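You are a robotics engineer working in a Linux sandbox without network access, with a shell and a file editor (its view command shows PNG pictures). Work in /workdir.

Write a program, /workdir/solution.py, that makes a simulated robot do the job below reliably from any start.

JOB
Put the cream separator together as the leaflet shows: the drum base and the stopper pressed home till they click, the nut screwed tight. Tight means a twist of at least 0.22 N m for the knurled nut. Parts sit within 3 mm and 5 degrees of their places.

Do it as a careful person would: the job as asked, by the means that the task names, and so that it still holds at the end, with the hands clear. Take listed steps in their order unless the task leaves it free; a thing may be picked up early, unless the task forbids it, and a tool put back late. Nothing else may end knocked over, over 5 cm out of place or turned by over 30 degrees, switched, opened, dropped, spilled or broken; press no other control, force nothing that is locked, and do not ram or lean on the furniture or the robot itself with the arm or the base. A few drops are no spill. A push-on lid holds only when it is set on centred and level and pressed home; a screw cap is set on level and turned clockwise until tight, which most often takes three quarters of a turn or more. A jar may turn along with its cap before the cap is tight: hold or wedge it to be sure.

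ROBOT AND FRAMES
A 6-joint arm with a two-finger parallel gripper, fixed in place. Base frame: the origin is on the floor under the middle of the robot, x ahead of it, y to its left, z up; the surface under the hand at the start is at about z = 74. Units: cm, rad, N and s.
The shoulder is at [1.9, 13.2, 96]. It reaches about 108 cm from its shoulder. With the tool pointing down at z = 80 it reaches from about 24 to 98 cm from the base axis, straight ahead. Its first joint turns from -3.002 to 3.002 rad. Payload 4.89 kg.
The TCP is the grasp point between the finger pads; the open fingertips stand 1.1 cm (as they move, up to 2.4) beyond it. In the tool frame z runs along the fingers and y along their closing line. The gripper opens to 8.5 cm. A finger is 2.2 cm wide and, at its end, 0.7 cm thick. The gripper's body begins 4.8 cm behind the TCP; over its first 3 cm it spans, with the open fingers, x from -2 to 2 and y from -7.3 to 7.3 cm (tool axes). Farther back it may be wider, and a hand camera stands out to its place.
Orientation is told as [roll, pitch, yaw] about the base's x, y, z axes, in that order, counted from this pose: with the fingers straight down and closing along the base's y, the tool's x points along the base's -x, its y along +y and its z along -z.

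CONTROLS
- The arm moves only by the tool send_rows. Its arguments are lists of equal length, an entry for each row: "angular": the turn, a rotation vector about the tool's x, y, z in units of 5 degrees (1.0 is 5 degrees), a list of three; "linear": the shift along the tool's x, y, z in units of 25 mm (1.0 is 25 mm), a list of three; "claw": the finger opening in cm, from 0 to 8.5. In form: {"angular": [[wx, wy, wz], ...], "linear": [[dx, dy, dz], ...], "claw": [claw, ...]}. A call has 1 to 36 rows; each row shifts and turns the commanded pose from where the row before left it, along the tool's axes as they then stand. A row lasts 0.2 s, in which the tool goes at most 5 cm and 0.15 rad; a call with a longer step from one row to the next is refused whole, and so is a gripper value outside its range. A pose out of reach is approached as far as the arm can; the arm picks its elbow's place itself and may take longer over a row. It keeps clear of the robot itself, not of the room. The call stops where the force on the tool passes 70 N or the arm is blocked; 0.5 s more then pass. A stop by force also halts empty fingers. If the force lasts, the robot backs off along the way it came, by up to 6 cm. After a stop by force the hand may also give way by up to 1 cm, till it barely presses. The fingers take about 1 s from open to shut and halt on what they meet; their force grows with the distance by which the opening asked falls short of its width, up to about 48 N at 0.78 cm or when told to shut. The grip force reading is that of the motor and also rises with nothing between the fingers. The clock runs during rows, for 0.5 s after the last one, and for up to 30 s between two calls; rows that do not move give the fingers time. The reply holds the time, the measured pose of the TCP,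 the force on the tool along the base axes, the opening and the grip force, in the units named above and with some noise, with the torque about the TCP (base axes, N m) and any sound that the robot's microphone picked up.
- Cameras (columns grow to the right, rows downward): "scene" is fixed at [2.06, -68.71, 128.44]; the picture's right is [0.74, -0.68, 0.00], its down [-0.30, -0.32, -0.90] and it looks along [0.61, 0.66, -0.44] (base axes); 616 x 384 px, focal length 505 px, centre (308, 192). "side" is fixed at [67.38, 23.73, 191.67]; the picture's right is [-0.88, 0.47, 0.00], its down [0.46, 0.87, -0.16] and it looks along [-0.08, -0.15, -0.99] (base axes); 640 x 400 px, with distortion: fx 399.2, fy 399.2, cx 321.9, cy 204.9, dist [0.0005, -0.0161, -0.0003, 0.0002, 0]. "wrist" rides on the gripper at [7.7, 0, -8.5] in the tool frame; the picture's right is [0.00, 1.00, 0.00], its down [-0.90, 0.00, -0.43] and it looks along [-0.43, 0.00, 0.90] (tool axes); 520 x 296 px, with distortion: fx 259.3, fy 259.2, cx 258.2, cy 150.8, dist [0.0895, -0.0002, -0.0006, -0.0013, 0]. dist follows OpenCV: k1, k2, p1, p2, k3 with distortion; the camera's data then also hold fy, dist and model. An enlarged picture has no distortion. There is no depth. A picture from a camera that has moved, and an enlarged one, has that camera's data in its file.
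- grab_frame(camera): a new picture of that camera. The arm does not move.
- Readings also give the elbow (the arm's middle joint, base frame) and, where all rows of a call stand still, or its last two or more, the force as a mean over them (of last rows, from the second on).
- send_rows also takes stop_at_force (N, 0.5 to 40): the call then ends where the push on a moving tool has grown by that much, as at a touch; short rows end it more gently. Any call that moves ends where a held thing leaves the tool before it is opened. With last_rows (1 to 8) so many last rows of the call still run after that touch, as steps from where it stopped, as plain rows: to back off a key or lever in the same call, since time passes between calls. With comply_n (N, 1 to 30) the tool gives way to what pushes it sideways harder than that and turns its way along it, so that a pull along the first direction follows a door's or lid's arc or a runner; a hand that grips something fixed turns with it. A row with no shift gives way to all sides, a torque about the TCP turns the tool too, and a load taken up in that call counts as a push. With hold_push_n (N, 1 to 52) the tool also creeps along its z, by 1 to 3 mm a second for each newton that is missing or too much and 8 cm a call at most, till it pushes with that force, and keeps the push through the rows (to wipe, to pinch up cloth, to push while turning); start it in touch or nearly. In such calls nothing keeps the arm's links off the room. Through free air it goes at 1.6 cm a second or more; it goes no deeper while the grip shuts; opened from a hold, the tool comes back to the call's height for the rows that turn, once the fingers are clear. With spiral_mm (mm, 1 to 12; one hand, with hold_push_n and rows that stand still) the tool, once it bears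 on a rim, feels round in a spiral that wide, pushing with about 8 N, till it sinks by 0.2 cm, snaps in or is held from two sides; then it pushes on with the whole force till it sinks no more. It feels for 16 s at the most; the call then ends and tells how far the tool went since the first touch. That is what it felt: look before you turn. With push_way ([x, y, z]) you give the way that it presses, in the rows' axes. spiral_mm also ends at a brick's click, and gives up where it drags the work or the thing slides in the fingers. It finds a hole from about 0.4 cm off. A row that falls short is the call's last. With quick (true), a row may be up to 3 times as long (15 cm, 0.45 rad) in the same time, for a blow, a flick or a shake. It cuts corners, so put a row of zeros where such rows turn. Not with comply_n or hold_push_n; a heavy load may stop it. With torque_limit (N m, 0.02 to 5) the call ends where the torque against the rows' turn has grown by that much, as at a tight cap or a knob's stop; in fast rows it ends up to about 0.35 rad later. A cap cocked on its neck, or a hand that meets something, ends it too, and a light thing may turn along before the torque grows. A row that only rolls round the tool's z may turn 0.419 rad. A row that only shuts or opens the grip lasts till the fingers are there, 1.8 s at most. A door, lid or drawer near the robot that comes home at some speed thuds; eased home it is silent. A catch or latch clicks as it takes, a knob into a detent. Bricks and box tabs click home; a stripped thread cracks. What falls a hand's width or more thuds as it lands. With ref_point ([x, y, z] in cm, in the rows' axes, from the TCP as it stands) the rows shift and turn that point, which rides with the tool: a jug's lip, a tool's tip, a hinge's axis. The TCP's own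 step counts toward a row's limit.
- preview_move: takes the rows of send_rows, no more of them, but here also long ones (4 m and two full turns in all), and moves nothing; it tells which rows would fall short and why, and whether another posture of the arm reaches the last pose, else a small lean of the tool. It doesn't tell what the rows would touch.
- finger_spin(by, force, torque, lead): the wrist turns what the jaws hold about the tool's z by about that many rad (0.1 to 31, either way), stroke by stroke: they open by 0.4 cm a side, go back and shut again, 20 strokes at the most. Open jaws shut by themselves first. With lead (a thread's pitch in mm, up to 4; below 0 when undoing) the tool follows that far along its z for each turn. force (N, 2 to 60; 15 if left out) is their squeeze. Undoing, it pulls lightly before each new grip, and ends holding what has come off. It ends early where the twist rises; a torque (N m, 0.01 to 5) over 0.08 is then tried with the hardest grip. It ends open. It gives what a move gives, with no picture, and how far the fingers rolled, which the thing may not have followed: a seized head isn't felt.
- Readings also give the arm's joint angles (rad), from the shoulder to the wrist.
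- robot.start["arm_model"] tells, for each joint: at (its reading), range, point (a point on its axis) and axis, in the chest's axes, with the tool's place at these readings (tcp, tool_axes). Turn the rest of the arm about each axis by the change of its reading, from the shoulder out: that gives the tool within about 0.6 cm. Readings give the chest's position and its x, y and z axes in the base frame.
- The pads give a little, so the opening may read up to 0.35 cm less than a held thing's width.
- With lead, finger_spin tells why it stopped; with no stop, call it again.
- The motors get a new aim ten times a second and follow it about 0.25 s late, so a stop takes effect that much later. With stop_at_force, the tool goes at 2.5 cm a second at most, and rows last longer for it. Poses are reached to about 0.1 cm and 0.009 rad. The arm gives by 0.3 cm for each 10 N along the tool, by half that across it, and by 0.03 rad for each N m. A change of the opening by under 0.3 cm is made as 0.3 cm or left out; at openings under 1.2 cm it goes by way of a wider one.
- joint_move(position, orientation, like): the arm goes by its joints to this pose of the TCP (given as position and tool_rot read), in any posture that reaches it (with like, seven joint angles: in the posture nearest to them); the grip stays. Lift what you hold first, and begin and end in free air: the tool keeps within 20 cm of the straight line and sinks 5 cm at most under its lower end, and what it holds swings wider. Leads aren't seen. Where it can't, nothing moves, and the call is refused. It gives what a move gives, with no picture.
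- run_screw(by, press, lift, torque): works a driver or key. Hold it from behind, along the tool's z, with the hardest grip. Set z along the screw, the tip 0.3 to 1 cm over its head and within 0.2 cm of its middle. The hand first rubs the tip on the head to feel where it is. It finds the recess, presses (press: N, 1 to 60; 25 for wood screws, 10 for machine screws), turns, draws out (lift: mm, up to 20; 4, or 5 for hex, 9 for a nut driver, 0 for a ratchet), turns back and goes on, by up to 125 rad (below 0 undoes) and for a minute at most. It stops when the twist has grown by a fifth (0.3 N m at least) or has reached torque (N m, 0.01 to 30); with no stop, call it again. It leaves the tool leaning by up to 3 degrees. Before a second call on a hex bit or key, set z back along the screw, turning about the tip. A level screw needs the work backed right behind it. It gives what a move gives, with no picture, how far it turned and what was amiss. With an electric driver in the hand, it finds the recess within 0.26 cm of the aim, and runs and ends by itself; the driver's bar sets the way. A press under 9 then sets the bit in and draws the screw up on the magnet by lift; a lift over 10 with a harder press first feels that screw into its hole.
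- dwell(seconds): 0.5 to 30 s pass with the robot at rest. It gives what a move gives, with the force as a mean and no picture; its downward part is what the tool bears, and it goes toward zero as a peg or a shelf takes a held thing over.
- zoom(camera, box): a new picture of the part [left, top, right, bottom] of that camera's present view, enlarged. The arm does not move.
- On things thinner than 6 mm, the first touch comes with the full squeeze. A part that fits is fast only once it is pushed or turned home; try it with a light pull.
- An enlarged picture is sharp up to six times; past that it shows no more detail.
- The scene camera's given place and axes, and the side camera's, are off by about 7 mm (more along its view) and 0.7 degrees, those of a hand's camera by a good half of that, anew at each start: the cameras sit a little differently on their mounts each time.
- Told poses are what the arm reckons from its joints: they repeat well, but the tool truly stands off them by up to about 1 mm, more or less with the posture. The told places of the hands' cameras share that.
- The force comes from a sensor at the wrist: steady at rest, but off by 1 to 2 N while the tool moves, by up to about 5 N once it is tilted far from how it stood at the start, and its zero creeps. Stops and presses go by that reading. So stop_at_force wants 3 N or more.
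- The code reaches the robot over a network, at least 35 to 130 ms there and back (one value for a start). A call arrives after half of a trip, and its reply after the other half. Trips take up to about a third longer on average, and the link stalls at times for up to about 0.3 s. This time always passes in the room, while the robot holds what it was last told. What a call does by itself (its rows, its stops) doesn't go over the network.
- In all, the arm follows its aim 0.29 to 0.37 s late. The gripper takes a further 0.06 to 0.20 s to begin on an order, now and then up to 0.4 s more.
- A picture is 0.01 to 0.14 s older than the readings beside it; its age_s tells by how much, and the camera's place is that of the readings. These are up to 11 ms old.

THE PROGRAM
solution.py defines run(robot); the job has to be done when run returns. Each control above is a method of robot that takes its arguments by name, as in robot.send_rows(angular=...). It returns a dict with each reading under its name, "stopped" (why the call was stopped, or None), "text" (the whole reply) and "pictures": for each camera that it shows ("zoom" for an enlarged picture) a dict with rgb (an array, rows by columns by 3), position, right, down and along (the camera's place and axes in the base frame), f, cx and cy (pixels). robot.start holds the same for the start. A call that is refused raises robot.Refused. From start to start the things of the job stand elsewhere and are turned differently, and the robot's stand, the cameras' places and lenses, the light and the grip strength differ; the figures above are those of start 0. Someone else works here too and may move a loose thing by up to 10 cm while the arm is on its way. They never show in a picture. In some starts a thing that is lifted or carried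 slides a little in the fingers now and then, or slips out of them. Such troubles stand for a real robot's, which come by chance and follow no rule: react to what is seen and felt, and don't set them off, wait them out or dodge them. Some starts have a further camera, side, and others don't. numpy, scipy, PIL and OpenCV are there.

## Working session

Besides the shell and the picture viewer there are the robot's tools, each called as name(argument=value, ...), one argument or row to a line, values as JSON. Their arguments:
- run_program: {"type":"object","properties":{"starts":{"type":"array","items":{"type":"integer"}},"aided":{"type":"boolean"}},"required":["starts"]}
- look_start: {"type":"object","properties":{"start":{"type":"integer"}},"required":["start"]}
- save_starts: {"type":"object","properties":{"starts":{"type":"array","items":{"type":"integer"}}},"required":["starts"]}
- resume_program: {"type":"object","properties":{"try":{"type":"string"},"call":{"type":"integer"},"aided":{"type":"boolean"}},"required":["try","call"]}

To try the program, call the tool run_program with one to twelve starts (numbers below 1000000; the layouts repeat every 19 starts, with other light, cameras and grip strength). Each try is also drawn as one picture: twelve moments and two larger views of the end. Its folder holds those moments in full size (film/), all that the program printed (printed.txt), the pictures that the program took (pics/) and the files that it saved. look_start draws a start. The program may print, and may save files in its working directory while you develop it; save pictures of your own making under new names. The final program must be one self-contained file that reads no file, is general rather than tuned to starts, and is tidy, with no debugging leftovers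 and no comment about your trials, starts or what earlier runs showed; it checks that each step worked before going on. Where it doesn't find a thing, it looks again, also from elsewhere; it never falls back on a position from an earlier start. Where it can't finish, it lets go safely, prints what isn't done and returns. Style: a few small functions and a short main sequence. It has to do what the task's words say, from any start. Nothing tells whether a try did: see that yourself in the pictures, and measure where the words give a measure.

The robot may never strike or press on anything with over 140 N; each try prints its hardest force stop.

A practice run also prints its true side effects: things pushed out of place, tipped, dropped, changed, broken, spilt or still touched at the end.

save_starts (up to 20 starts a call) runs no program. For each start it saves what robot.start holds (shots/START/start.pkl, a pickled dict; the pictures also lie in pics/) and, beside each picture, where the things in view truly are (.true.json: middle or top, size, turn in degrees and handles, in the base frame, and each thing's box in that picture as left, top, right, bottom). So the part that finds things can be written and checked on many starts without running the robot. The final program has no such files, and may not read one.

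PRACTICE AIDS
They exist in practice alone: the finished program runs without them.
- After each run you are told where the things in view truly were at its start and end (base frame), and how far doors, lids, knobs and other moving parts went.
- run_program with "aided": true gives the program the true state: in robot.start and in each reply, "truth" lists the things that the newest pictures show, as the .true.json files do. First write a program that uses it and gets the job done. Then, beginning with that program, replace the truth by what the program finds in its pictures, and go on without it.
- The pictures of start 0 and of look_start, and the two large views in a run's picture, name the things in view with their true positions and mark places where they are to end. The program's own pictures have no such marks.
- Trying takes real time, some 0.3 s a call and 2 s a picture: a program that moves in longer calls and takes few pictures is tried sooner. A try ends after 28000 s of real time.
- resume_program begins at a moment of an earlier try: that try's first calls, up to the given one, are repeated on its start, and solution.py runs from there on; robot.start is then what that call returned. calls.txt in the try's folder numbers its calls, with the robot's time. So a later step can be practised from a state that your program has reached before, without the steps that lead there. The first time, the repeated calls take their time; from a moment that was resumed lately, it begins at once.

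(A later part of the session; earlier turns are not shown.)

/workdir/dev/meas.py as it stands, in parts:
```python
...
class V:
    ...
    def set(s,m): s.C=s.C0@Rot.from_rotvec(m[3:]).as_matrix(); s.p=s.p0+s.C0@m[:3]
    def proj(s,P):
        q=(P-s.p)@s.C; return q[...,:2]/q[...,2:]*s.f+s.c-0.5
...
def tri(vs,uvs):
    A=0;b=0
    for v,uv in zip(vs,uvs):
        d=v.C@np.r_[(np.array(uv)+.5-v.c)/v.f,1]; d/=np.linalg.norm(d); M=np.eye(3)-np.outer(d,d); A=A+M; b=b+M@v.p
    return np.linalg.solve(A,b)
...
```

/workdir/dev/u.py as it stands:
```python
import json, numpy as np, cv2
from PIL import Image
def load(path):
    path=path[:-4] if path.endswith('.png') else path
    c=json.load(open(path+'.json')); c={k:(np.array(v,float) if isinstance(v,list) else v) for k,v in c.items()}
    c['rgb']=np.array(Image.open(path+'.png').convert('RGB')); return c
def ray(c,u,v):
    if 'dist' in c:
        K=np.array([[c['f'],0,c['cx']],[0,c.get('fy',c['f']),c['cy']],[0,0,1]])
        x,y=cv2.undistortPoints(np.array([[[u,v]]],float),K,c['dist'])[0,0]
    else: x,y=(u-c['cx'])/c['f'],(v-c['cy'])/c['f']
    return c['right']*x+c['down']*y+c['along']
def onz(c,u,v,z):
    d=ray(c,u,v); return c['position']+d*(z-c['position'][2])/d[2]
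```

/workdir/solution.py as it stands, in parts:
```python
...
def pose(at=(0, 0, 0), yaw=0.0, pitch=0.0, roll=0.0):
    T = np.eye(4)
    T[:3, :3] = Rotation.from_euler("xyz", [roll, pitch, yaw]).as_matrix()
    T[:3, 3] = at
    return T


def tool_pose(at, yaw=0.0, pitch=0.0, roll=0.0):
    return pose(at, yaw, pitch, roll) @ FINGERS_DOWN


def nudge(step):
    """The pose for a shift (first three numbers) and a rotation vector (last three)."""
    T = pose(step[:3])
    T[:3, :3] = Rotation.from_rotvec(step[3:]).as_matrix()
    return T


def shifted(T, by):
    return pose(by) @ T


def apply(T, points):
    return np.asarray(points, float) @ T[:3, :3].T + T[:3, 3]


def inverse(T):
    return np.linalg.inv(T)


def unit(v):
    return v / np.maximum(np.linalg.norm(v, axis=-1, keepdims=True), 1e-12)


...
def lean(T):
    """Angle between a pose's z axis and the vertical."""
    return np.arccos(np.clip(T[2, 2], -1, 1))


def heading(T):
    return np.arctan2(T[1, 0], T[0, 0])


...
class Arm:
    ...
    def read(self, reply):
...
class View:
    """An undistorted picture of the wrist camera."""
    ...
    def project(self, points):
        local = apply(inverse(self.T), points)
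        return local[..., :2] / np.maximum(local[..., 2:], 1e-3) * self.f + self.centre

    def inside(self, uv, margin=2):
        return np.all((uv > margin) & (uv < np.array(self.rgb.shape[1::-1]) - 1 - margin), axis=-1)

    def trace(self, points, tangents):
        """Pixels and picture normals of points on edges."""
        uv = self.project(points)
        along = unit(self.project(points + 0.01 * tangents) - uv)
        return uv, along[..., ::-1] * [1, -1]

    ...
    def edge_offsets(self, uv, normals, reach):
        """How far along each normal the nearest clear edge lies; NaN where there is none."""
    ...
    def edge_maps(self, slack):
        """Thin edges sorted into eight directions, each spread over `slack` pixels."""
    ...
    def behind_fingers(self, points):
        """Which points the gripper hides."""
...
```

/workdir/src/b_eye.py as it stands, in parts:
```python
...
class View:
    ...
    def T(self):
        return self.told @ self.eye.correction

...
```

View /workdir/pics/a.png

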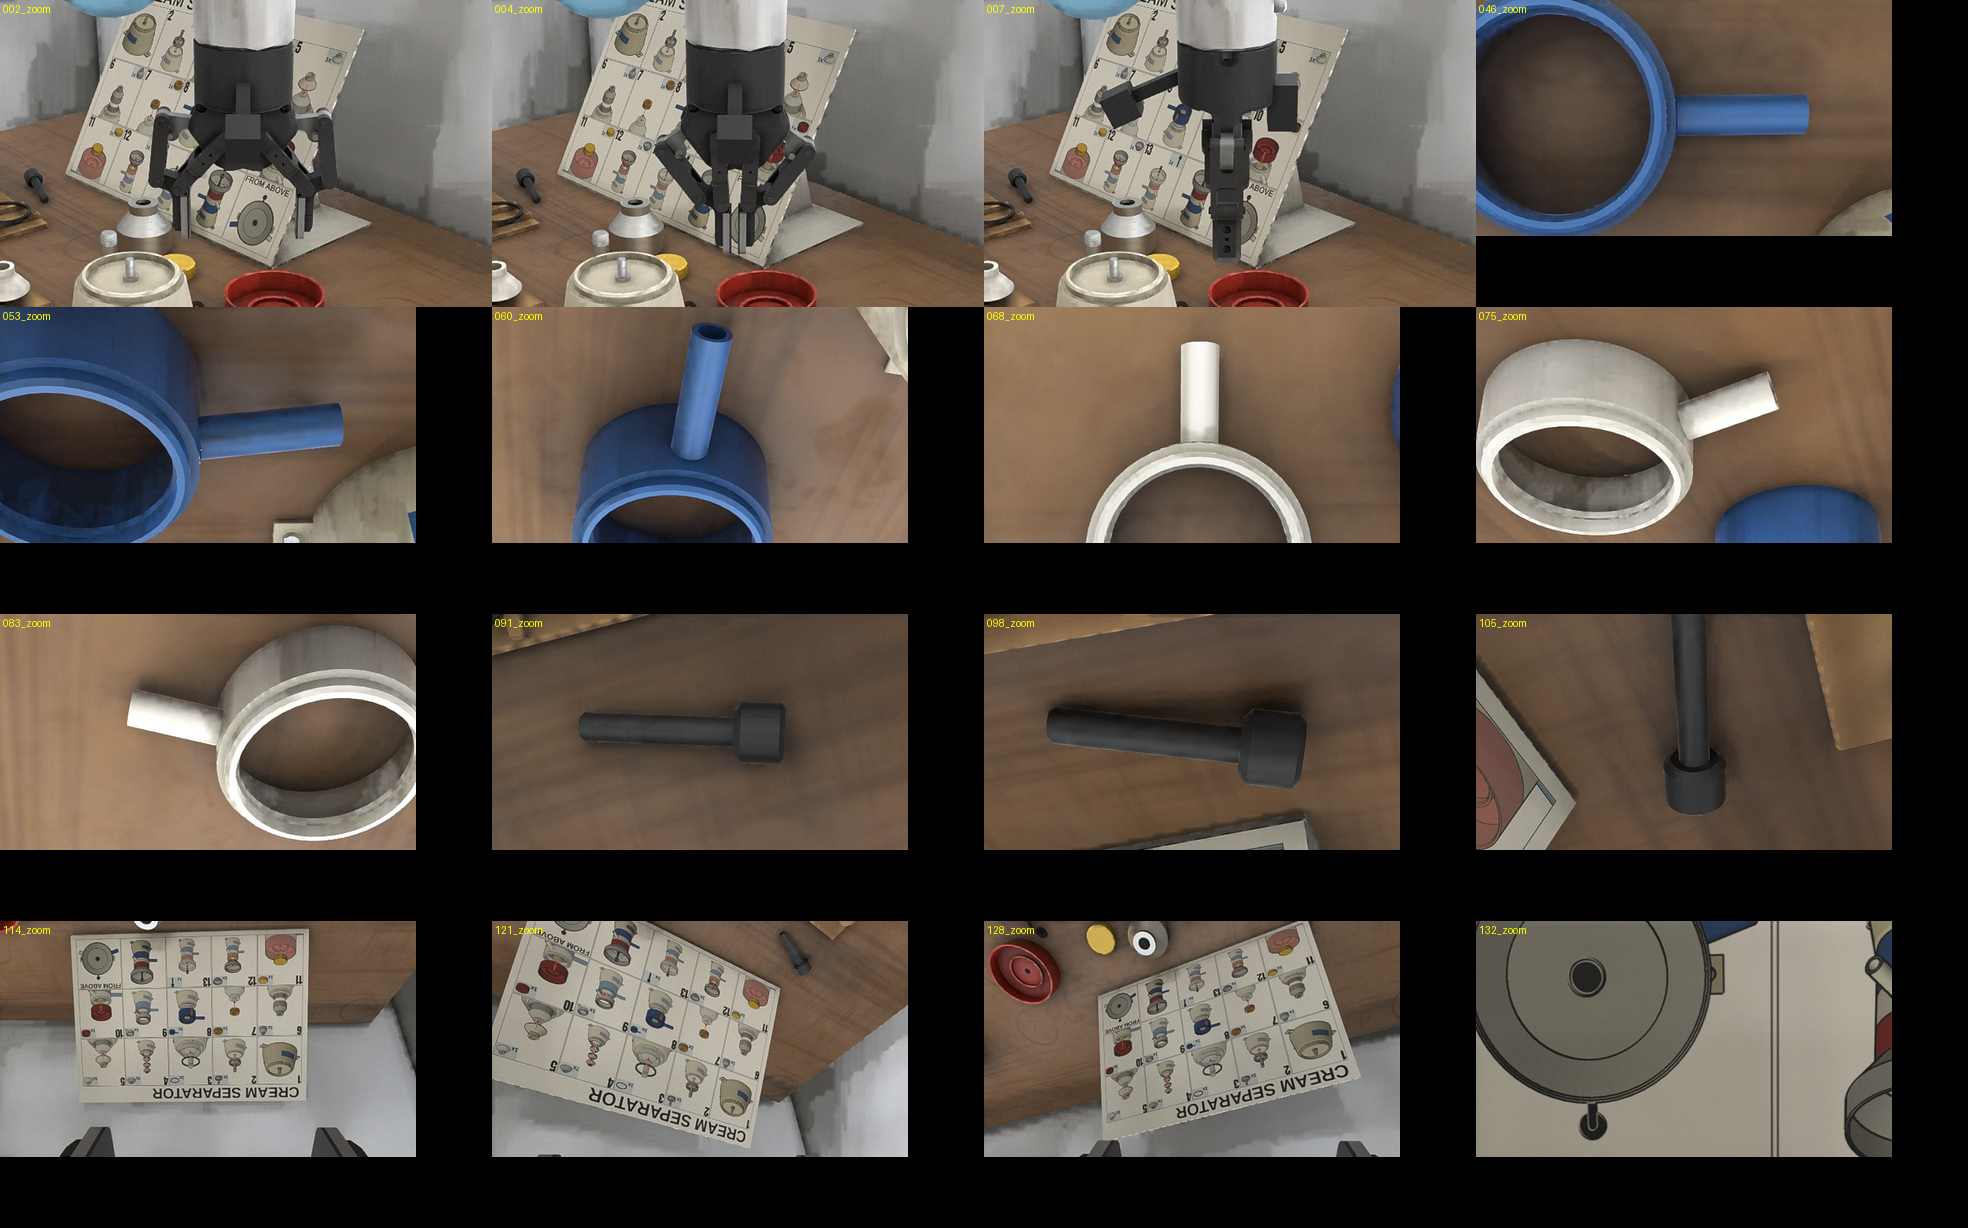

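run_program(
  starts=[0],
)

```text
start 0: the program ran to its end; ended at 42 s after 35 calls; force stops 0; side effects: none; picture: runs/009_start0/film.png
truly, at the start (base frame, cm): sealing ring middle [59.7, 40.6, 75.9], turned -94.0 degrees; cone disc middle [40.4, 47.1, 77.1], turned -91.0 degrees; cone disc middle [40.2, 38.6, 77.1], turned -91.0 degrees; cone disc middle [40.0, 30.1, 77.1], turned -91.0 degrees; cone disc middle [39.9, 21.6, 77.1], turned -91.0 degrees; cone disc middle [48.9, 46.9, 77.1], turned -91.0 degrees; cone disc middle [48.7, 38.4, 77.1], turned -91.0 degrees; cone disc middle [48.5, 29.9, 77.1], turned -91.0 degrees; top disc middle [48.4, 21.4, 77.5], turned -91.0 degrees; drum hood middle [69.4, 23.4, 77.0], turned -169.0 degrees; skim milk spout middle [43.9, -10.1, 76.9], turned 91.0 degrees; cream spout middle [49.0, -28.0, 76.1], turned 180.0 degrees; float chamber middle [68.1, -1.3, 75.9], turned -83.0 degrees; yellow float middle [67.5, 15.0, 74.8], turned 91.0 degrees; milk bowl middle [76.3, -30.3, 77.5], turned -106.0 degrees; drum base middle [58.7, 15.6, 77.9], turned 100.0 degrees
truly, at the end (base frame, cm): sealing ring middle [59.7, 40.6, 75.9], turned -94.0 degrees; cone disc middle [40.4, 47.1, 77.1], turned -91.0 degrees; cone disc middle [40.2, 38.6, 77.1], turned -91.0 degrees; cone disc middle [40.0, 30.1, 77.1], turned -91.0 degrees; cone disc middle [39.9, 21.6, 77.1], turned -91.0 degrees; cone disc middle [48.9, 46.9, 77.1], turned -91.0 degrees; cone disc middle [48.7, 38.4, 77.1], turned -91.0 degrees; cone disc middle [48.5, 29.9, 77.1], turned -91.0 degrees; top disc middle [48.4, 21.4, 77.5], turned -91.0 degrees; drum hood middle [69.4, 23.4, 77.0], turned -169.0 degrees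; skim milk spout middle [43.9, -10.1, 76.9], turned 91.0 degrees; cream spout middle [49.0, -28.0, 76.1], turned 180.0 degrees; float chamber middle [68.1, -1.3, 75.9], turned -83.0 degrees; yellow float middle [67.5, 15.0, 74.8], turned 91.0 degrees; milk bowl middle [76.3, -30.3, 77.5], turned -106.0 degrees; drum base middle [58.7, 15.6, 77.9], turned 100.0 degrees
[[51.9, 51.9, 51.9, 51.84, 51.84, 51.84, 51.84, 51.84, 51.84, 51.78, 51.78, 51.78, 51.78, 51.78], [-13.98, -13.98, -13.98, -14.05, -14.05, -14.06, -14.06, -14.06, -14.06, -14.12, -14.12, -14.12, -14.12, -14.12], [100.06, 100.06, 100.06, 100.05, 100.05, 100.05, 100.05, 100.05, 100.05, 100.05, 100.05, 100.05, 100.05, 100.05], [-0.03, -0.03, -0.03, -0.03, -0.03, -0.03, -0.03, -0.03, -0.03, -0.03, -0.03, -0.03, -0.03, -0.03], [-0.03, -0.03, -0.03, -0.03, -0.03, -0.03, -0.03, -0.03, -0.03, -0.03, -0.03, -0.03, -0.03, -0.03], [4.96, 4.96, 4.96, 4.96, 4.96, 4.96, 4.96, 4.96, 4.96, 4.96, 4.96, 4.96, 4.96, 4.96]]
[[51.78, 51.73, 51.73, 51.73, 51.73, 51.72, 51.72, 51.72, 51.72, 51.72], [-14.12, -14.19, -14.18, -14.18, -14.18, -14.18, -14.18, -14.18, -14.18, -14.18], [100.05, 99.97, 99.98, 99.98, 99.98, 99.88, 99.89, 99.89, 99.89, 99.89], [-0.03, -0.03, -0.03, -0.03, -0.03, -0.03, -0.03, -0.03, -0.03, -0.03], [-0.03, -0.03, -0.03, -0.03, -0.03, -0.03, -0.03, -0.03, -0.03, -0.03], [4.96, 4.96, 4.96, 4.96, 4.96, 4.96, 4.96, 4.96, 4.96, 4.96]]
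[[51.72, 51.72, 51.73, 51.73, 51.73, 51.73, 51.73, 51.74, 51.74, 51.74], [-14.18, -14.18, -14.17, -14.16, -14.16, -14.16, -14.16, -14.16, -14.16, -14.16], [99.89, 99.89, 99.78, 99.79, 99.79, 99.79, 99.79, 99.79, 99.79, 99.79], [-0.03, -0.03, 0.02, 0.02, 0.02, 0.02, 0.02, -0.02, -0.02, -0.02], [-0.03, -0.03, 0.09, 0.07, 0.09, 0.07, 0.09, 0.15, 0.15, 0.15], [4.96, 4.96, 4.96, 4.96, 4.96, 4.96, 4.96, 4.96, 4.96, 4.96]]
```

```bash
cd /workdir; cat > dev/m5.py <<'E'
from meas import *
m,XY,CS=pickle.load(open('dev/m4.pkl','rb'))
L=pickle.load(open('runs/008_start0/log.pkl','rb'))
VS=[(l[0],V(l[1])) for l in L[3:]]
for n,v in VS: v.set(m)
def vs(n): return [v for k,v in VS if k==n]
def tile(pts,idx): return [((x-492*(i%4))/.8,(y-307*(i//4))/.8) for (x,y),i in zip(pts,idx)]
def onz(v,uv,z):
    d=v.C@np.r_[(np.array(uv)+.5-v.c)/v.f,1]; return v.p+d*(z-v.p[2])/d[2]
o=np.array([0,0,74.1])
print('skim end',tri(vs('skim'),tile([(1807,114),(341,424),(711,333)],[3,4,5]))-o-np.r_[XY['skim'],0])
print('skim root',tri(vs('skim')[:2],tile([(1676,115),(201,438)],[3,4]))-o-np.r_[XY['skim'],0])
print('cream end',tri(vs('cream'),tile([(1200,344),(1774,391),(131,708)],[6,7,8]))-o-np.r_[XY['cream'],0])
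print('cream root',tri(vs('cream')[1:],tile([(1684,421),(219,727)],[7,8]))-o-np.r_[XY['cream'],0])
for v,px in ((vs('skim')[0],40/.8),(vs('cream')[0],38/.8)): print('dia',px/v.f*(v.p[2]-77))
a=tri(vs('stopper')[:2],tile([(579,727),(1048,724)],[9,10])); b=tri(vs('stopper')[:2],tile([(785,733),(1303,751)],[9,10])); print('stopper',a,b,np.linalg.norm(a-b))
v=vs('leaflet')
c=[tri([v[0],v[2]],tile([(71,936),(1099,996)],[12,14])),tri([v[0],v[1]],tile([(309,930),(780,988)],[12,13])),tri(v,tile([(308,1101),(749,1147),(1361,1077)],[12,13,14])),tri([v[0],v[2]],tile([(79,1103),(1103,1138)],[12,14]))]
print(np.array(c).round(2), np.linalg.norm(c[0]-c[1]), np.linalg.norm(c[1]-c[2]))
from PIL import Image, ImageDraw
# gripper outline, in the tool's planes
out=[]
for l,ax in zip(L[:3],(1,1,0)):
    s=V(l[1]); T=l[2]; a,z=np.meshgrid(np.arange(-11,11,.04),np.arange(-20,4,.04)); P=np.zeros(a.shape+(3,)); P[...,ax]=a; P[...,2]=z
    im=cv2.remap(s.rgb,s.proj(P@T[:3,:3].T+T[:3,3]).astype('f'),None,cv2.INTER_LINEAR); im=(255*(im/255.)**.55).astype('uint8')
    im[::25,::2]=(255,0,0); im[::2,::25]=(255,0,0); im[500]=(0,255,0); im[:,275]=(0,255,0); out.append(im)
top=np.hstack(out)
st=np.hstack([cv2.resize((255*(v.rgb/255.)**.5).astype('uint8')[60:230,60:400],(825,412),interpolation=cv2.INTER_CUBIC) for v in vs('stopper')[:2]])
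Image.fromarray(np.vstack([top,st])).save('pics/a.png'); print([ (v.f, np.linalg.norm(v.p-(a0:=np.array([69,48.4,75])))) for v in vs('stopper')])
E
python3 dev/m5.py
```

```text
skim end [-0.17748077 11.36127762  2.82223608]
skim root [-0.08119826  5.38761262  3.42506924]
cream end [-9.8336244   0.06459488  1.3345858 ]
cream root [-5.33429699  0.02155115  1.77507786]
dia 1.9027262009688264
dia 1.8062232487925673
stopper [67.42509507 43.36662532 74.60536016] [70.09472466 51.15140652 75.41347499] 8.269388733422186
[[ 76.7    8.55  74.65]
 [ 75.1   50.27  74.73]
 [ 90.16  50.95 100.47]
 [ 90.46   9.63 101.04]] 41.75082227468032 29.83054008700903
[(991.3, np.float64(32.56987856205759)), (1233.0, np.float64(32.56232978815526)), (1060.9, np.float64(32.56544950702087))]
```

View /workdir/pics/a.png

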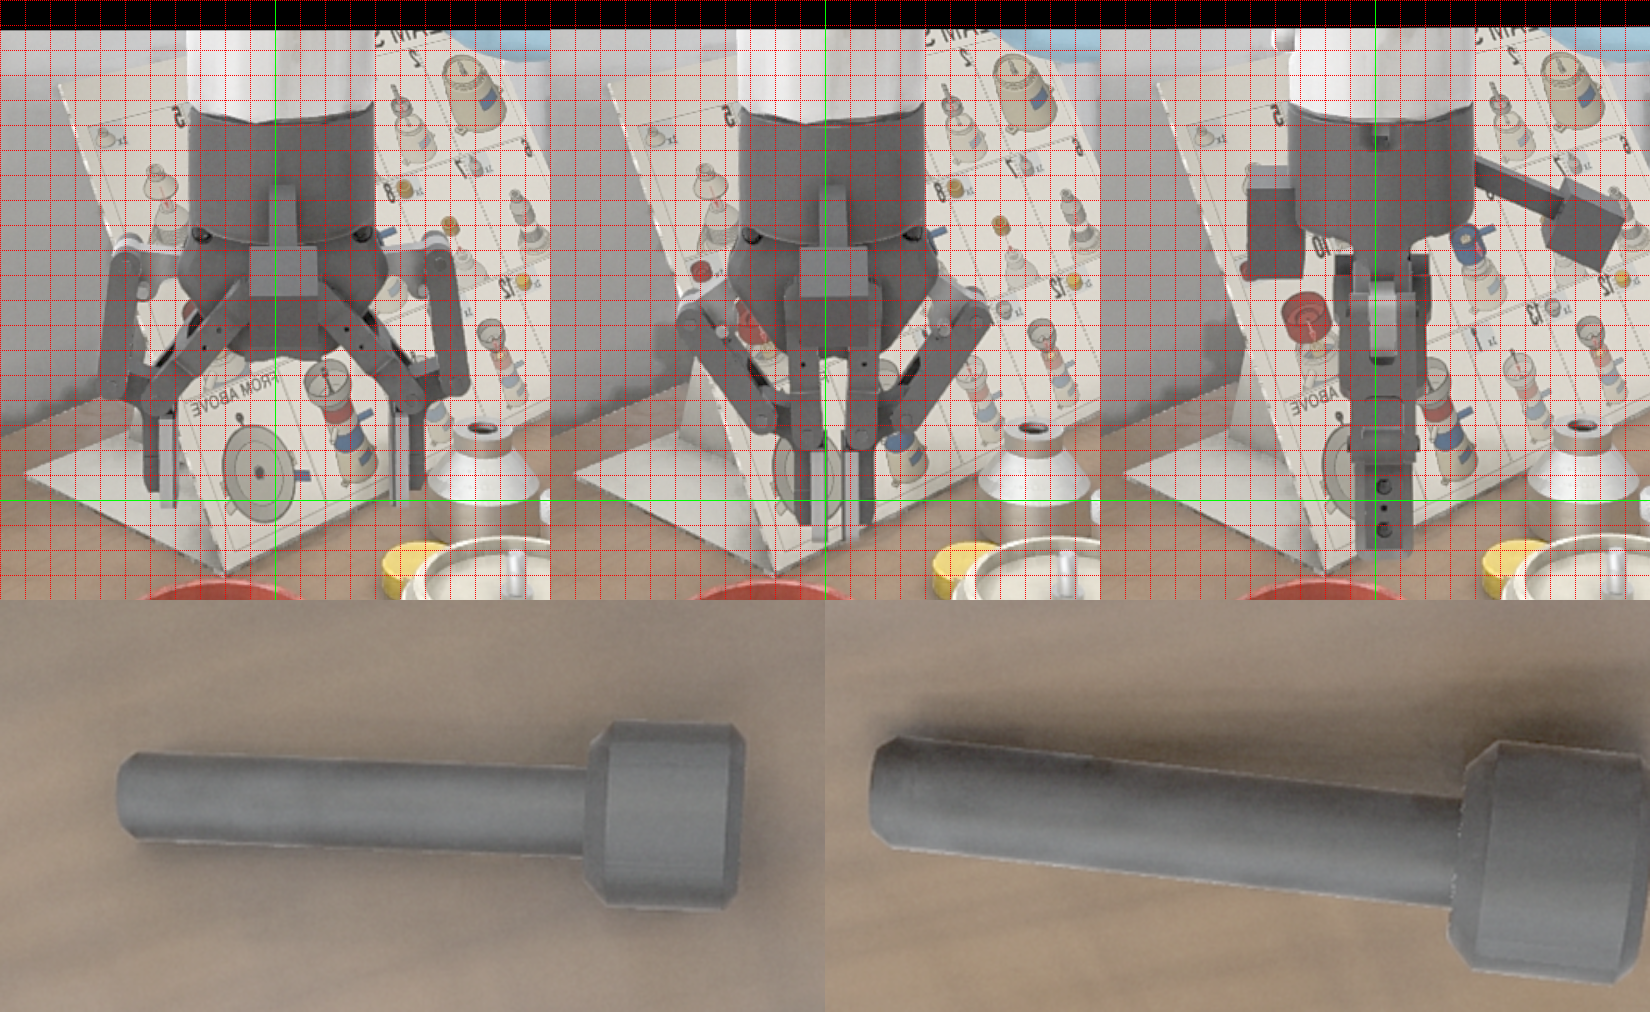

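```bash
cd /workdir; cat > dev/m6.py <<'E'
from meas import *
from u import load
from PIL import Image
m,XY,CS=pickle.load(open('dev/m4.pkl','rb'))
v=V(load('runs/003_start0/pics/005_zoom.png')); v.set(m)
c=np.array([[76.7,8.55,74.65],[75.1,50.27,74.73],[90.16,50.95,100.47],[90.46,9.63,101.04]])
e1=c[0]-c[1]; e1/=np.linalg.norm(e1); e2=(c[2]+c[3]-c[0]-c[1]); e2-=e1*(e2@e1); e2/=np.linalg.norm(e2)
a,b=np.meshgrid(np.arange(-10,0,.01),np.arange(10,0,-.01))
im=cv2.remap(v.rgb,v.proj(c[0]+a[...,None]*e1+b[...,None]*e2).astype('f'),None,cv2.INTER_CUBIC)
Image.fromarray(im).save('pics/a.png')
E
python3 dev/m6.py
```

```text
(no output)
```

View /workdir/pics/a.png

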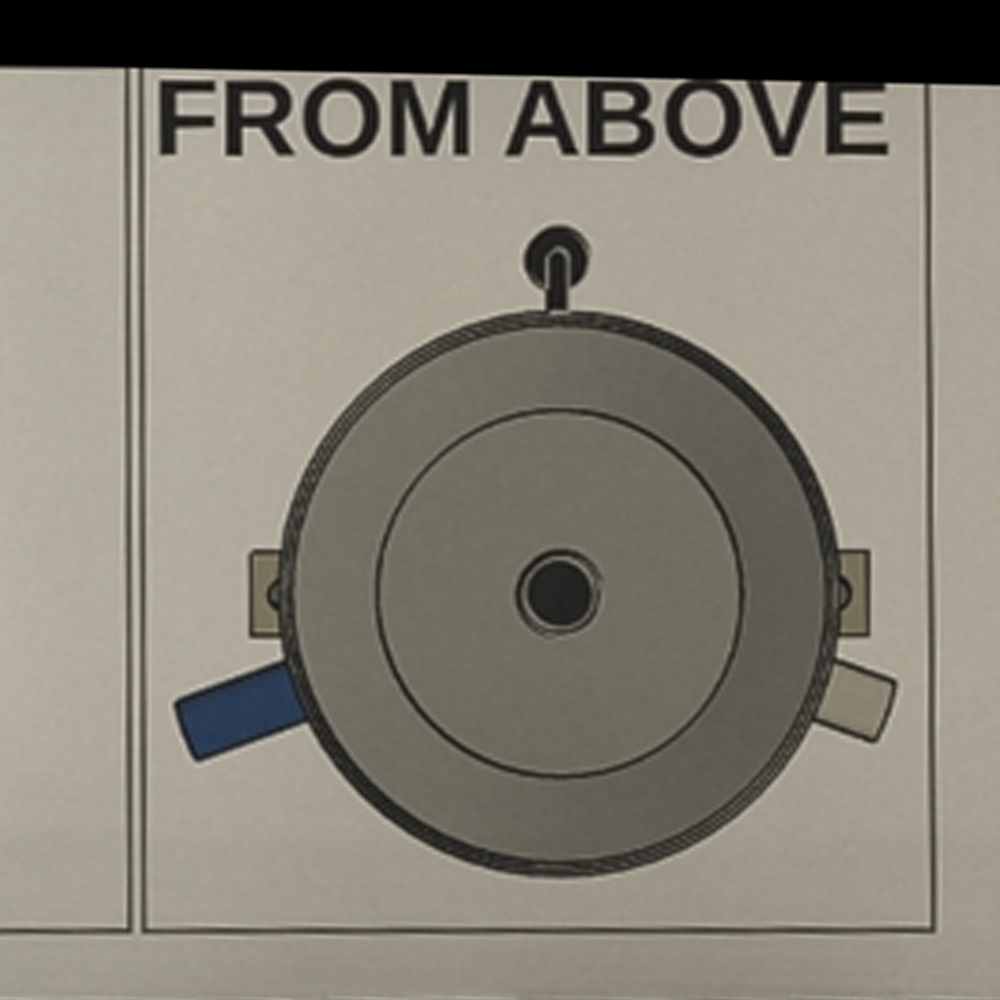

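```bash
cd /workdir
cat > src/c_shapes.py <<'E'


# ---------------------------------------------------------------- the parts' shapes

class Shape:
    """A turned part. `outline` lists its section as (radius, height) from the foot; corners marked with a third
    number show as edges: 1 for a circle, 2 for the flank up to the next corner, 3 for both."""

    CELL = 0.02

    def __init__(self, outline, wires=(), tube=None):
        self.section = np.array([corner[:2] for corner in outline], float)
        marks = [corner[2] if len(corner) > 2 else 0 for corner in outline]
        self.circles = self.section[[m in (1, 3) for m in marks]]
        self.flanks = [self.section[i:i + 2] for i, m in enumerate(marks) if m in (2, 3)]
        self.wires, self.tube = wires, tube
        self.radius, self.height = self.section.max(0)
        solid = np.zeros((int(self.height / self.CELL) + 2, int(self.radius / self.CELL) + 2), np.uint8)
        cv2.fillPoly(solid, [np.round(self.section / self.CELL).astype(np.int32)], 1)
        self.solid = cv2.erode(solid, np.ones((5, 5), np.uint8))

    def hides(self, points, eye):
        """Which points the part itself covers, seen from the eye; all in the part's frame."""
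        steps = np.arange(0.12, np.hypot(2 * self.radius, self.height), 0.08)
        rays = points[:, None] + unit(eye - points)[:, None] * steps[:, None]
        cells = np.stack([np.hypot(rays[..., 0], rays[..., 1]), rays[..., 2]], -1) / self.CELL
        return cv2.remap(self.solid, cells.astype(np.float32), None, cv2.INTER_NEAREST).any(1)

    def edges(self, eye):
        """Points and tangents of the edges that show from the eye, in the part's frame."""
        lines = [ring(r, z, int(np.clip(20 * r, 28, 90))) for r, z in self.circles]
        lines += [segment(*wire) for wire in self.wires]
        for (r0, z0), (r1, z1) in self.flanks:
            cosine = (r0 + (eye[2] - z0) * (r1 - r0) / (z1 - z0)) / max(np.hypot(*eye[:2]), 1e-6)
            for side in (-1, 1) if abs(cosine) < 0.95 else ():
                angle = np.arctan2(eye[1], eye[0]) + side * np.arccos(cosine)
                lines.append(segment(*[(r * np.cos(angle), r * np.sin(angle), z) for r, z in ((r0, z0), (r1, z1))]))
        if self.tube:
            tube, T = self.tube
            points, tangents = tube.edges(apply(inverse(T), eye))
            lines.append((apply(T, points), tangents @ T[:3, :3].T))
        points, tangents = (np.concatenate(column) for column in zip(*lines))
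        shown = ~self.hides(points, eye)
        return points[shown], tangents[shown]

    def hull(self, margin=0.0):
        """Points round the part, in its frame."""
        return np.concatenate([ring(r + margin, z, 12)[0] for r, z in self.section])


def ring(radius, z, count):
    angle = np.linspace(0, 2 * np.pi, count, endpoint=False)
    return (np.c_[radius * np.cos(angle), radius * np.sin(angle), np.full(count, z)],
            np.c_[-np.sin(angle), np.cos(angle), np.zeros(count)])


def segment(a, b, spacing=0.15):
    a, b = np.array(a, float), np.array(b, float)
    count = int(np.clip(np.linalg.norm(b - a) / spacing, 3, 40))
    return np.linspace(a, b, count + 2)[1:-1], np.tile(unit(b - a), (count, 1))


def spout(shoulder, bore, length, outlet):
    pipe = Shape([(0, 0), (bore, 0, 2), (bore, length, 1), (0, length)])
    return Shape([(5.1, 0), (5.39, 0, 3), (5.39, shoulder, 1), (4.99, shoulder), (4.99, shoulder + 0.6, 1),
                  (4.78, shoulder + 0.79, 1), (4.47, shoulder + 0.79, 1), (4.47, shoulder - 0.2), (4.26, shoulder - 0.4, 1),
                  (4.26, shoulder - 0.6), (5.1, shoulder - 0.6)], tube=(pipe, pose((5.4, 0, outlet), 0, np.radians(96))))


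LUGS = [wire for s in (-1, 1) for wire in (((-1.2, 7 * s, 0.35), (-1.2, 8.8 * s, 0.35)), ((1.2, 7 * s, 0.35), (1.2, 8.8 * s, 0.35)),
                                           ((-1.2, 8.8 * s, 0.35), (1.2, 8.8 * s, 0.35)))]
HOUSING = [(0, 0), (6.8, 0), (6.75, 1.5), (5.65, 7.3), (5.4, 7.7), (4.99, 7.7), (4.99, 8.36, 1), (4.78, 8.55, 1), (4.47, 8.55, 1),
           (4.47, 7.7), (0.8, 7.7), (0.8, 8.25, 1), (0.5, 8.25), (0.5, 9.88), (0.34, 10.05, 1), (0, 10.05)]
SHAPES = {
    "housing": Shape(HOUSING),
    "drum base": Shape([(0, 0), (3.8, 0), (3.79, 1.58, 1), (3.59, 1.58, 1), (3.48, 1.35), (3.48, 0.57, 1), (2.6, 0.57), (2.59, 0.76, 1),
                        (1.25, 2.44, 1), (0.9, 2.44, 2), (0.9, 7.67), (0.69, 7.88, 1), (0, 7.88)]),
    "sealing ring": Shape([(2.94, 0, 1), (3.39, 0, 1), (3.39, 0.35, 1), (2.94, 0.35, 1)]),
    "cone disc": Shape([(2.7, 0), (2.87, 0.05, 3), (1.4, 2, 1), (0.95, 2, 1), (0.95, 1.75), (1.3, 1.75)]),
    "top disc": Shape([(2.7, 0), (2.87, 0.05, 3), (1.4, 1.92, 3), (1.4, 2.79, 1), (0.95, 2.79, 1), (0.95, 1.75), (1.3, 1.75)]),
    "hood": Shape([(3.1, 0), (3.4, 0, 2), (3.39, 2.79, 3), (1.8, 4.9, 3), (1.8, 6, 1), (0.95, 6, 1), (0.95, 4.8), (3.1, 2.5)]),
    "nut": Shape([(0.91, 0), (1.68, 0, 3), (1.68, 1.24, 1), (0.91, 1.24, 1)]),
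    "skim milk spout": spout(4.97, 0.95, 6.0, 3.43),
    "cream spout": spout(3.39, 0.9, 4.5, 1.78),
    "float chamber": Shape([(0, 0), (5.39, 0, 3), (5.38, 3.79, 1), (5.15, 3.79), (5.05, 3.68, 1), (5.05, 1.32), (2.9, 1.32), (2.9, 1.88, 1),
                            (2.7, 1.88), (2.5, 1.33, 1), (0.48, 1.31, 1), (0, 1.31)]),
    "float": Shape([(0, 0), (2.4, 0.12, 3), (2.39, 1.42, 1), (2.24, 1.57, 1), (0, 1.57)]),
    "milk bowl": Shape([(0, 0), (5, 0), (5.4, 1), (7.97, 3.9), (7.97, 6.99, 1), (7.61, 6.98, 1), (7.61, 4, 1), (5.18, 1.2, 1), (1.09, 1.2),
                        (1.09, 2.81, 1), (0.75, 2.82, 1), (0.62, 2.6), (0.62, 0.5), (0, 0.5)]),
    "stopper": Shape([(0, 0), (0.4, 0, 1), (0.58, 0.22, 2), (0.58, 6.2), (0.93, 6.2, 1), (1.22, 6.5, 2), (1.22, 8.1), (1.05, 8.27, 1), (0, 8.27)]),
}
LUGGED_HOUSING = Shape([corner[:2] for corner in HOUSING], wires=LUGS)


# ---------------------------------------------------------------- fitting a shape to pictures

def visible_edges(view, shape, T, cover=()):
    """The shape's edges that show in the view, in the base frame. `cover` lists (shape, pose) of what may hide them."""
    eye = view.T[:3, 3]
    points, tangents = shape.edges(apply(inverse(T), eye))
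    points, tangents = apply(T, points), tangents @ T[:3, :3].T
    shown = view.inside(view.project(points)) & ~view.behind_fingers(points)
    for other, place in cover:
        shown &= ~other.hides(apply(inverse(place), points), apply(inverse(place), eye))
    return points[shown], tangents[shown]


def pixels_per_cm(view, T):
    return view.f / np.linalg.norm(T[:3, 3] - view.T[:3, 3])


def search(view, shape, T, spans, step, frame=None, cover=()):
    """The best match on a grid of poses round T. `spans` gives the half ranges along and about the frame's axes."""
    frame = T if frame is None else frame
    points, tangents = visible_edges(view, shape, T, cover)
    if len(points) < 20:
        return T
    every = len(points) // 160 + 1
    local, slopes = apply(inverse(frame), points[::every]), tangents[::every] @ frame[:3, :3]
    steps = [step] * 3 + [step / np.percentile(np.linalg.norm(np.cross(local, axis), axis=1), 80) for axis in np.eye(3)]
    axes = [np.linspace(-span, span, 2 * int(np.ceil(span / s)) + 1) for span, s in zip(spans, steps)]
    shifts, turns = (np.stack(np.meshgrid(*part), -1).reshape(-1, 3) for part in (axes[:3], axes[3:]))
    maps = view.edge_maps(max(1, int(round(0.5 * step * pixels_per_cm(view, T)))))
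    best, best_step = -1, None
    for turn in turns:
        turned = frame @ nudge(np.r_[0, 0, 0, turn])
        moved = apply(turned, local)
        normals = view.trace(moved, slopes @ turned[:3, :3].T)[1]
        bins = np.round(np.arctan2(normals[:, 1], normals[:, 0]) * 8 / np.pi).astype(int) % 8
        uv = np.round(view.project(moved + (shifts @ frame[:3, :3].T)[:, None])).astype(int)
        scores = maps[bins, uv[..., 1].clip(0, maps.shape[1] - 1), uv[..., 0].clip(0, maps.shape[2] - 1)].mean(1)
        if scores.max() > best:
            best, best_step = scores.max(), np.r_[shifts[scores.argmax()], turn]
    return frame @ nudge(best_step) @ inverse(frame) @ T


def fit(views, shape, T, freedom, frame=None, cover=(), reaches=(0.14, 0.08, 0.05)):
    """Draws the shape's edges onto the pictures' edges. `freedom` tells how far the pose may be off along and about the
    frame's axes. Returns the pose and the share of the edges that was found."""
    frame = T if frame is None else frame
    prior, total, share = np.diag(1 / np.maximum(freedom, 1e-6) ** 2), np.zeros(6), 0.0
    for reach in reaches:
        slopes, gaps, slack = [], [], []
        for view in views:
            points, tangents = visible_edges(view, shape, T, cover)
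            if len(points) < 10:
                continue
            scale = pixels_per_cm(view, T)
            uv, normals = view.trace(points, tangents)
            pull = np.stack([((view.project(points + 0.01 * axis) - uv) * normals).sum(1) for axis in frame[:3, :3].T], 1) / 0.01
            slopes.append(np.c_[pull, np.cross(apply(inverse(frame), points), pull)])
            gaps.append(view.edge_offsets(uv, normals, max(2, round(reach * scale))))
            slack.append(np.full(len(points), max(0.7, 0.02 * scale)))
        if not gaps:
            return T, 0.0
        slopes, gaps, slack = map(np.concatenate, (slopes, gaps, slack))
        found, step = np.isfinite(gaps), np.zeros(6)
        slopes, gaps, slack = slopes[found], gaps[found], slack[found]
        for width in (3, 2, 1, 1, 0.7, 0.7):
            weights = 0.2 / slack ** 2 / (1 + ((gaps - slopes @ step) / (width * slack)) ** 2) ** 2
            step = np.linalg.solve(slopes.T * weights @ slopes + prior, slopes.T * weights @ gaps - prior @ total)
        T, total = frame @ nudge(step) @ inverse(frame) @ T, total + step
        share = np.sum(np.abs(gaps - slopes @ step) < slack) / len(found)
    return T, share
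E
cat > dev/dv.py <<'E'
"""offline helpers"""
import pickle, sys, glob, time
from types import SimpleNamespace as NS
from PIL import Image
for f in sorted(glob.glob('/workdir/src/[a-y]_*.py')): exec(compile(open(f).read(), f, 'exec'))
def mkview(pic, T, width, corr=None):
    eye = NS(arm=NS(T=T, width=width), correction=np.eye(4) if corr is None else corr)
    return View(pic, eye)
def draw(view, items, scale=2, gamma=0.8):
    im = cv2.resize((255*(view.rgb/255.)**gamma).astype('uint8'), None, fx=scale, fy=scale, interpolation=cv2.INTER_CUBIC)
    for it in items:
        shape, T = it[:2]
        p, t = visible_edges(view, shape, T, it[2] if len(it) > 2 else ())
        if not len(p): continue
        uv, n = view.trace(p, t); off = view.edge_offsets(uv, n, 3); tol=max(.7,.02*pixels_per_cm(view,T))
        for q, o in zip(uv, off): cv2.circle(im, tuple(np.round((q+.5)*scale-.5).astype(int).tolist()), 1, (0,255,0) if abs(o) < tol else (255,0,255), -1)
    return im
def sheet(ims, out='/workdir/pics/a.png', cols=3):
    h=max(i.shape[0] for i in ims); w=max(i.shape[1] for i in ims); M=np.zeros((h*((len(ims)+cols-1)//cols), w*cols, 3),'uint8')
    for k,i in enumerate(ims): M[k//cols*h:k//cols*h+i.shape[0], k%cols*w:k%cols*w+i.shape[1]]=i
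    Image.fromarray(M).save(out)
def ps(T): return np.r_[T[:3,3], np.degrees(T[:2,2]), np.degrees(heading(T))].round(2).tolist()
E
cat > dev/t1.py <<'E'
from dv import *
m,XY,CS=pickle.load(open('dev/m4.pkl','rb')); corr=nudge(m)
L=pickle.load(open('runs/005_start0/log.pkl','rb'))
N=dict(housing=('housing',0,0),base=('drum base',0,0),disc=('cone disc',2.13,0),top=('top disc',2.13,0),ring=('sealing ring',1.67,0),hood=('hood',0,0),nut=('nut',0,0),skim=('skim milk spout',0,1.587),cream=('cream spout',0,3.14),chamber=('float chamber',0,0),float=('float',0,0),bowl=('milk bowl',0,0))
ims=[]
for k,(n,z,yaw) in N.items():
    vs=[mkview(p,tool_pose(r['position'],*r['tool_rot'][::-1]),r['width'],corr) for a,p,r in L if a==k]
    T=pose([*XY[k],74.1+z],yaw); t=time.time(); out=[]
    for v in vs:
        G=search(v,SHAPES[n],shifted(T,[.6,-.5,0]),(1,1,0,0,0,0),0.1); F,q=fit([v],SHAPES[n],G,(1,1,1,.1,.1,.1)); out.append('%s %.2f'%((F[:3,3]-T[:3,3]).round(2).tolist()+[round(float(np.degrees(lean(F))),1)],q))
    print(k,' '.join(out),'%.2f'%((time.time()-t)/5))
    if k in('housing','base','top','cream','bowl','hood'): ims.append(draw(vs[1 if k=='housing' else 3],[(SHAPES[n],T)]+[(LUGGED_HOUSING,T)]*(k=='housing'),1.25))
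vs=[mkview(p,tool_pose(r['position'],*r['tool_rot'][::-1]),r['width'],corr) for a,p,r in L if a=='stopper']
T=pose([67.42,43.37,74.66],np.arctan2(7.78,2.67),np.pi/2-.1); F,q=fit(vs,SHAPES['stopper'],T,(1,1,1,.1,.1,0),reaches=(.2,.1,.05,.05)); print(ps(F),q)
ims+=[draw(v,[(SHAPES['stopper'],F)],1.25,.5) for v in vs[:3]]
sheet(ims)
E
python3 dev/t1.py
```

```text
housing [0.0, 0.03, -0.03, 0.2] 0.94 [-0.01, -0.01, -0.03, 0.1] 0.92 [-0.01, -0.0, 0.03, 0.0] 0.87 [-0.0, -0.06, 0.06, 0.1] 0.86 [0.03, 0.0, 0.01, 0.1] 0.82 0.05
base [0.0, -0.03, 0.02, 0.1] 0.91 [0.02, -0.0, 0.02, 0.1] 0.73 [0.03, 0.01, -0.02, 0.1] 0.87 [-0.0, 0.01, 0.03, 0.2] 0.93 [0.01, -0.01, -0.02, 0.1] 0.90 0.04
disc [0.01, 0.01, -0.0, 0.5] 0.76 [0.01, 0.0, -0.12, 0.2] 0.90 [-0.02, -0.01, 0.06, 0.8] 0.87 [-0.01, 0.03, 0.04, 1.3] 0.76 [0.0, -0.02, 0.0, 0.4] 0.84 0.03
top [0.01, -0.01, 0.05, 0.3] 0.91 [-0.0, -0.07, 0.11, 0.9] 0.89 [-0.1, -0.0, 0.11, 0.8] 0.89 [0.02, -0.0, -0.11, 0.1] 0.96 [0.0, 0.03, 0.05, 0.7] 0.89 0.04
ring [0.0, -0.05, -0.04, 0.3] 0.94 [0.01, -0.01, -0.05, 0.8] 0.78 [0.02, 0.01, -0.04, 0.2] 0.98 [0.02, 0.01, 0.01, 0.1] 0.92 [-0.0, 0.01, -0.0, 0.3] 0.90 0.03
hood [-0.01, 0.04, 0.0, 0.4] 0.85 [-0.01, 0.04, 0.01, 0.2] 0.92 [-0.06, 0.0, 0.04, 0.2] 0.83 [0.0, -0.07, 0.05, 0.2] 0.86 [0.04, -0.03, 0.05, 0.3] 0.84 0.03
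nut [-0.05, 0.05, -0.08, 0.5] 0.73 [0.03, -0.05, 0.06, 0.5] 0.86 [-0.02, -0.05, 0.04, 0.5] 0.87 [0.05, 0.01, -0.06, 1.6] 0.82 [-0.02, 0.17, 0.15, 1.0] 0.86 0.03
skim [0.02, -0.0, 0.01, 0.2] 0.81 [0.01, -0.06, 0.05, 0.1] 0.88 [-0.05, -0.05, 0.03, 0.1] 0.87 [-0.05, 0.0, -0.02, 0.6] 0.90 [0.0, -0.0, -0.03, 0.2] 0.91 0.04
cream [0.03, -0.04, -0.04, 0.2] 0.87 [-0.02, 0.0, -0.03, 0.5] 0.90 [-0.02, -0.04, -0.02, 0.1] 0.91 [0.01, -0.02, 0.03, 0.1] 0.84 [-0.01, 0.02, -0.0, 0.1] 0.81 0.04
chamber [-0.02, -0.03, -0.02, 0.0] 0.91 [-0.01, -0.01, 0.01, 0.1] 0.94 [0.03, -0.02, 0.01, 0.1] 0.91 [-0.0, 0.01, 0.0, 0.1] 0.93 [0.04, -0.01, -0.07, 0.2] 0.92 0.04
float [-0.02, -0.06, -0.06, 0.1] 0.93 [0.0, 0.02, 0.01, 0.4] 0.96 [-0.03, 0.01, 0.02, 0.2] 0.74 [0.02, -0.03, 0.02, 0.1] 0.92 [-0.0, -0.0, -0.0, 0.1] 0.91 0.03
bowl [0.03, -0.0, 0.01, 0.3] 0.96 [-0.02, -0.02, 0.03, 0.1] 0.84 [-0.01, -0.03, 0.02, 0.1] 0.86 [-0.0, -0.0, -0.01, 0.1] 0.97 [-0.0, -0.0, -0.03, 0.2] 0.92 0.04
[67.43, 43.42, 74.63, 18.83, 53.88, 71.09] 0.47435897435897434
```

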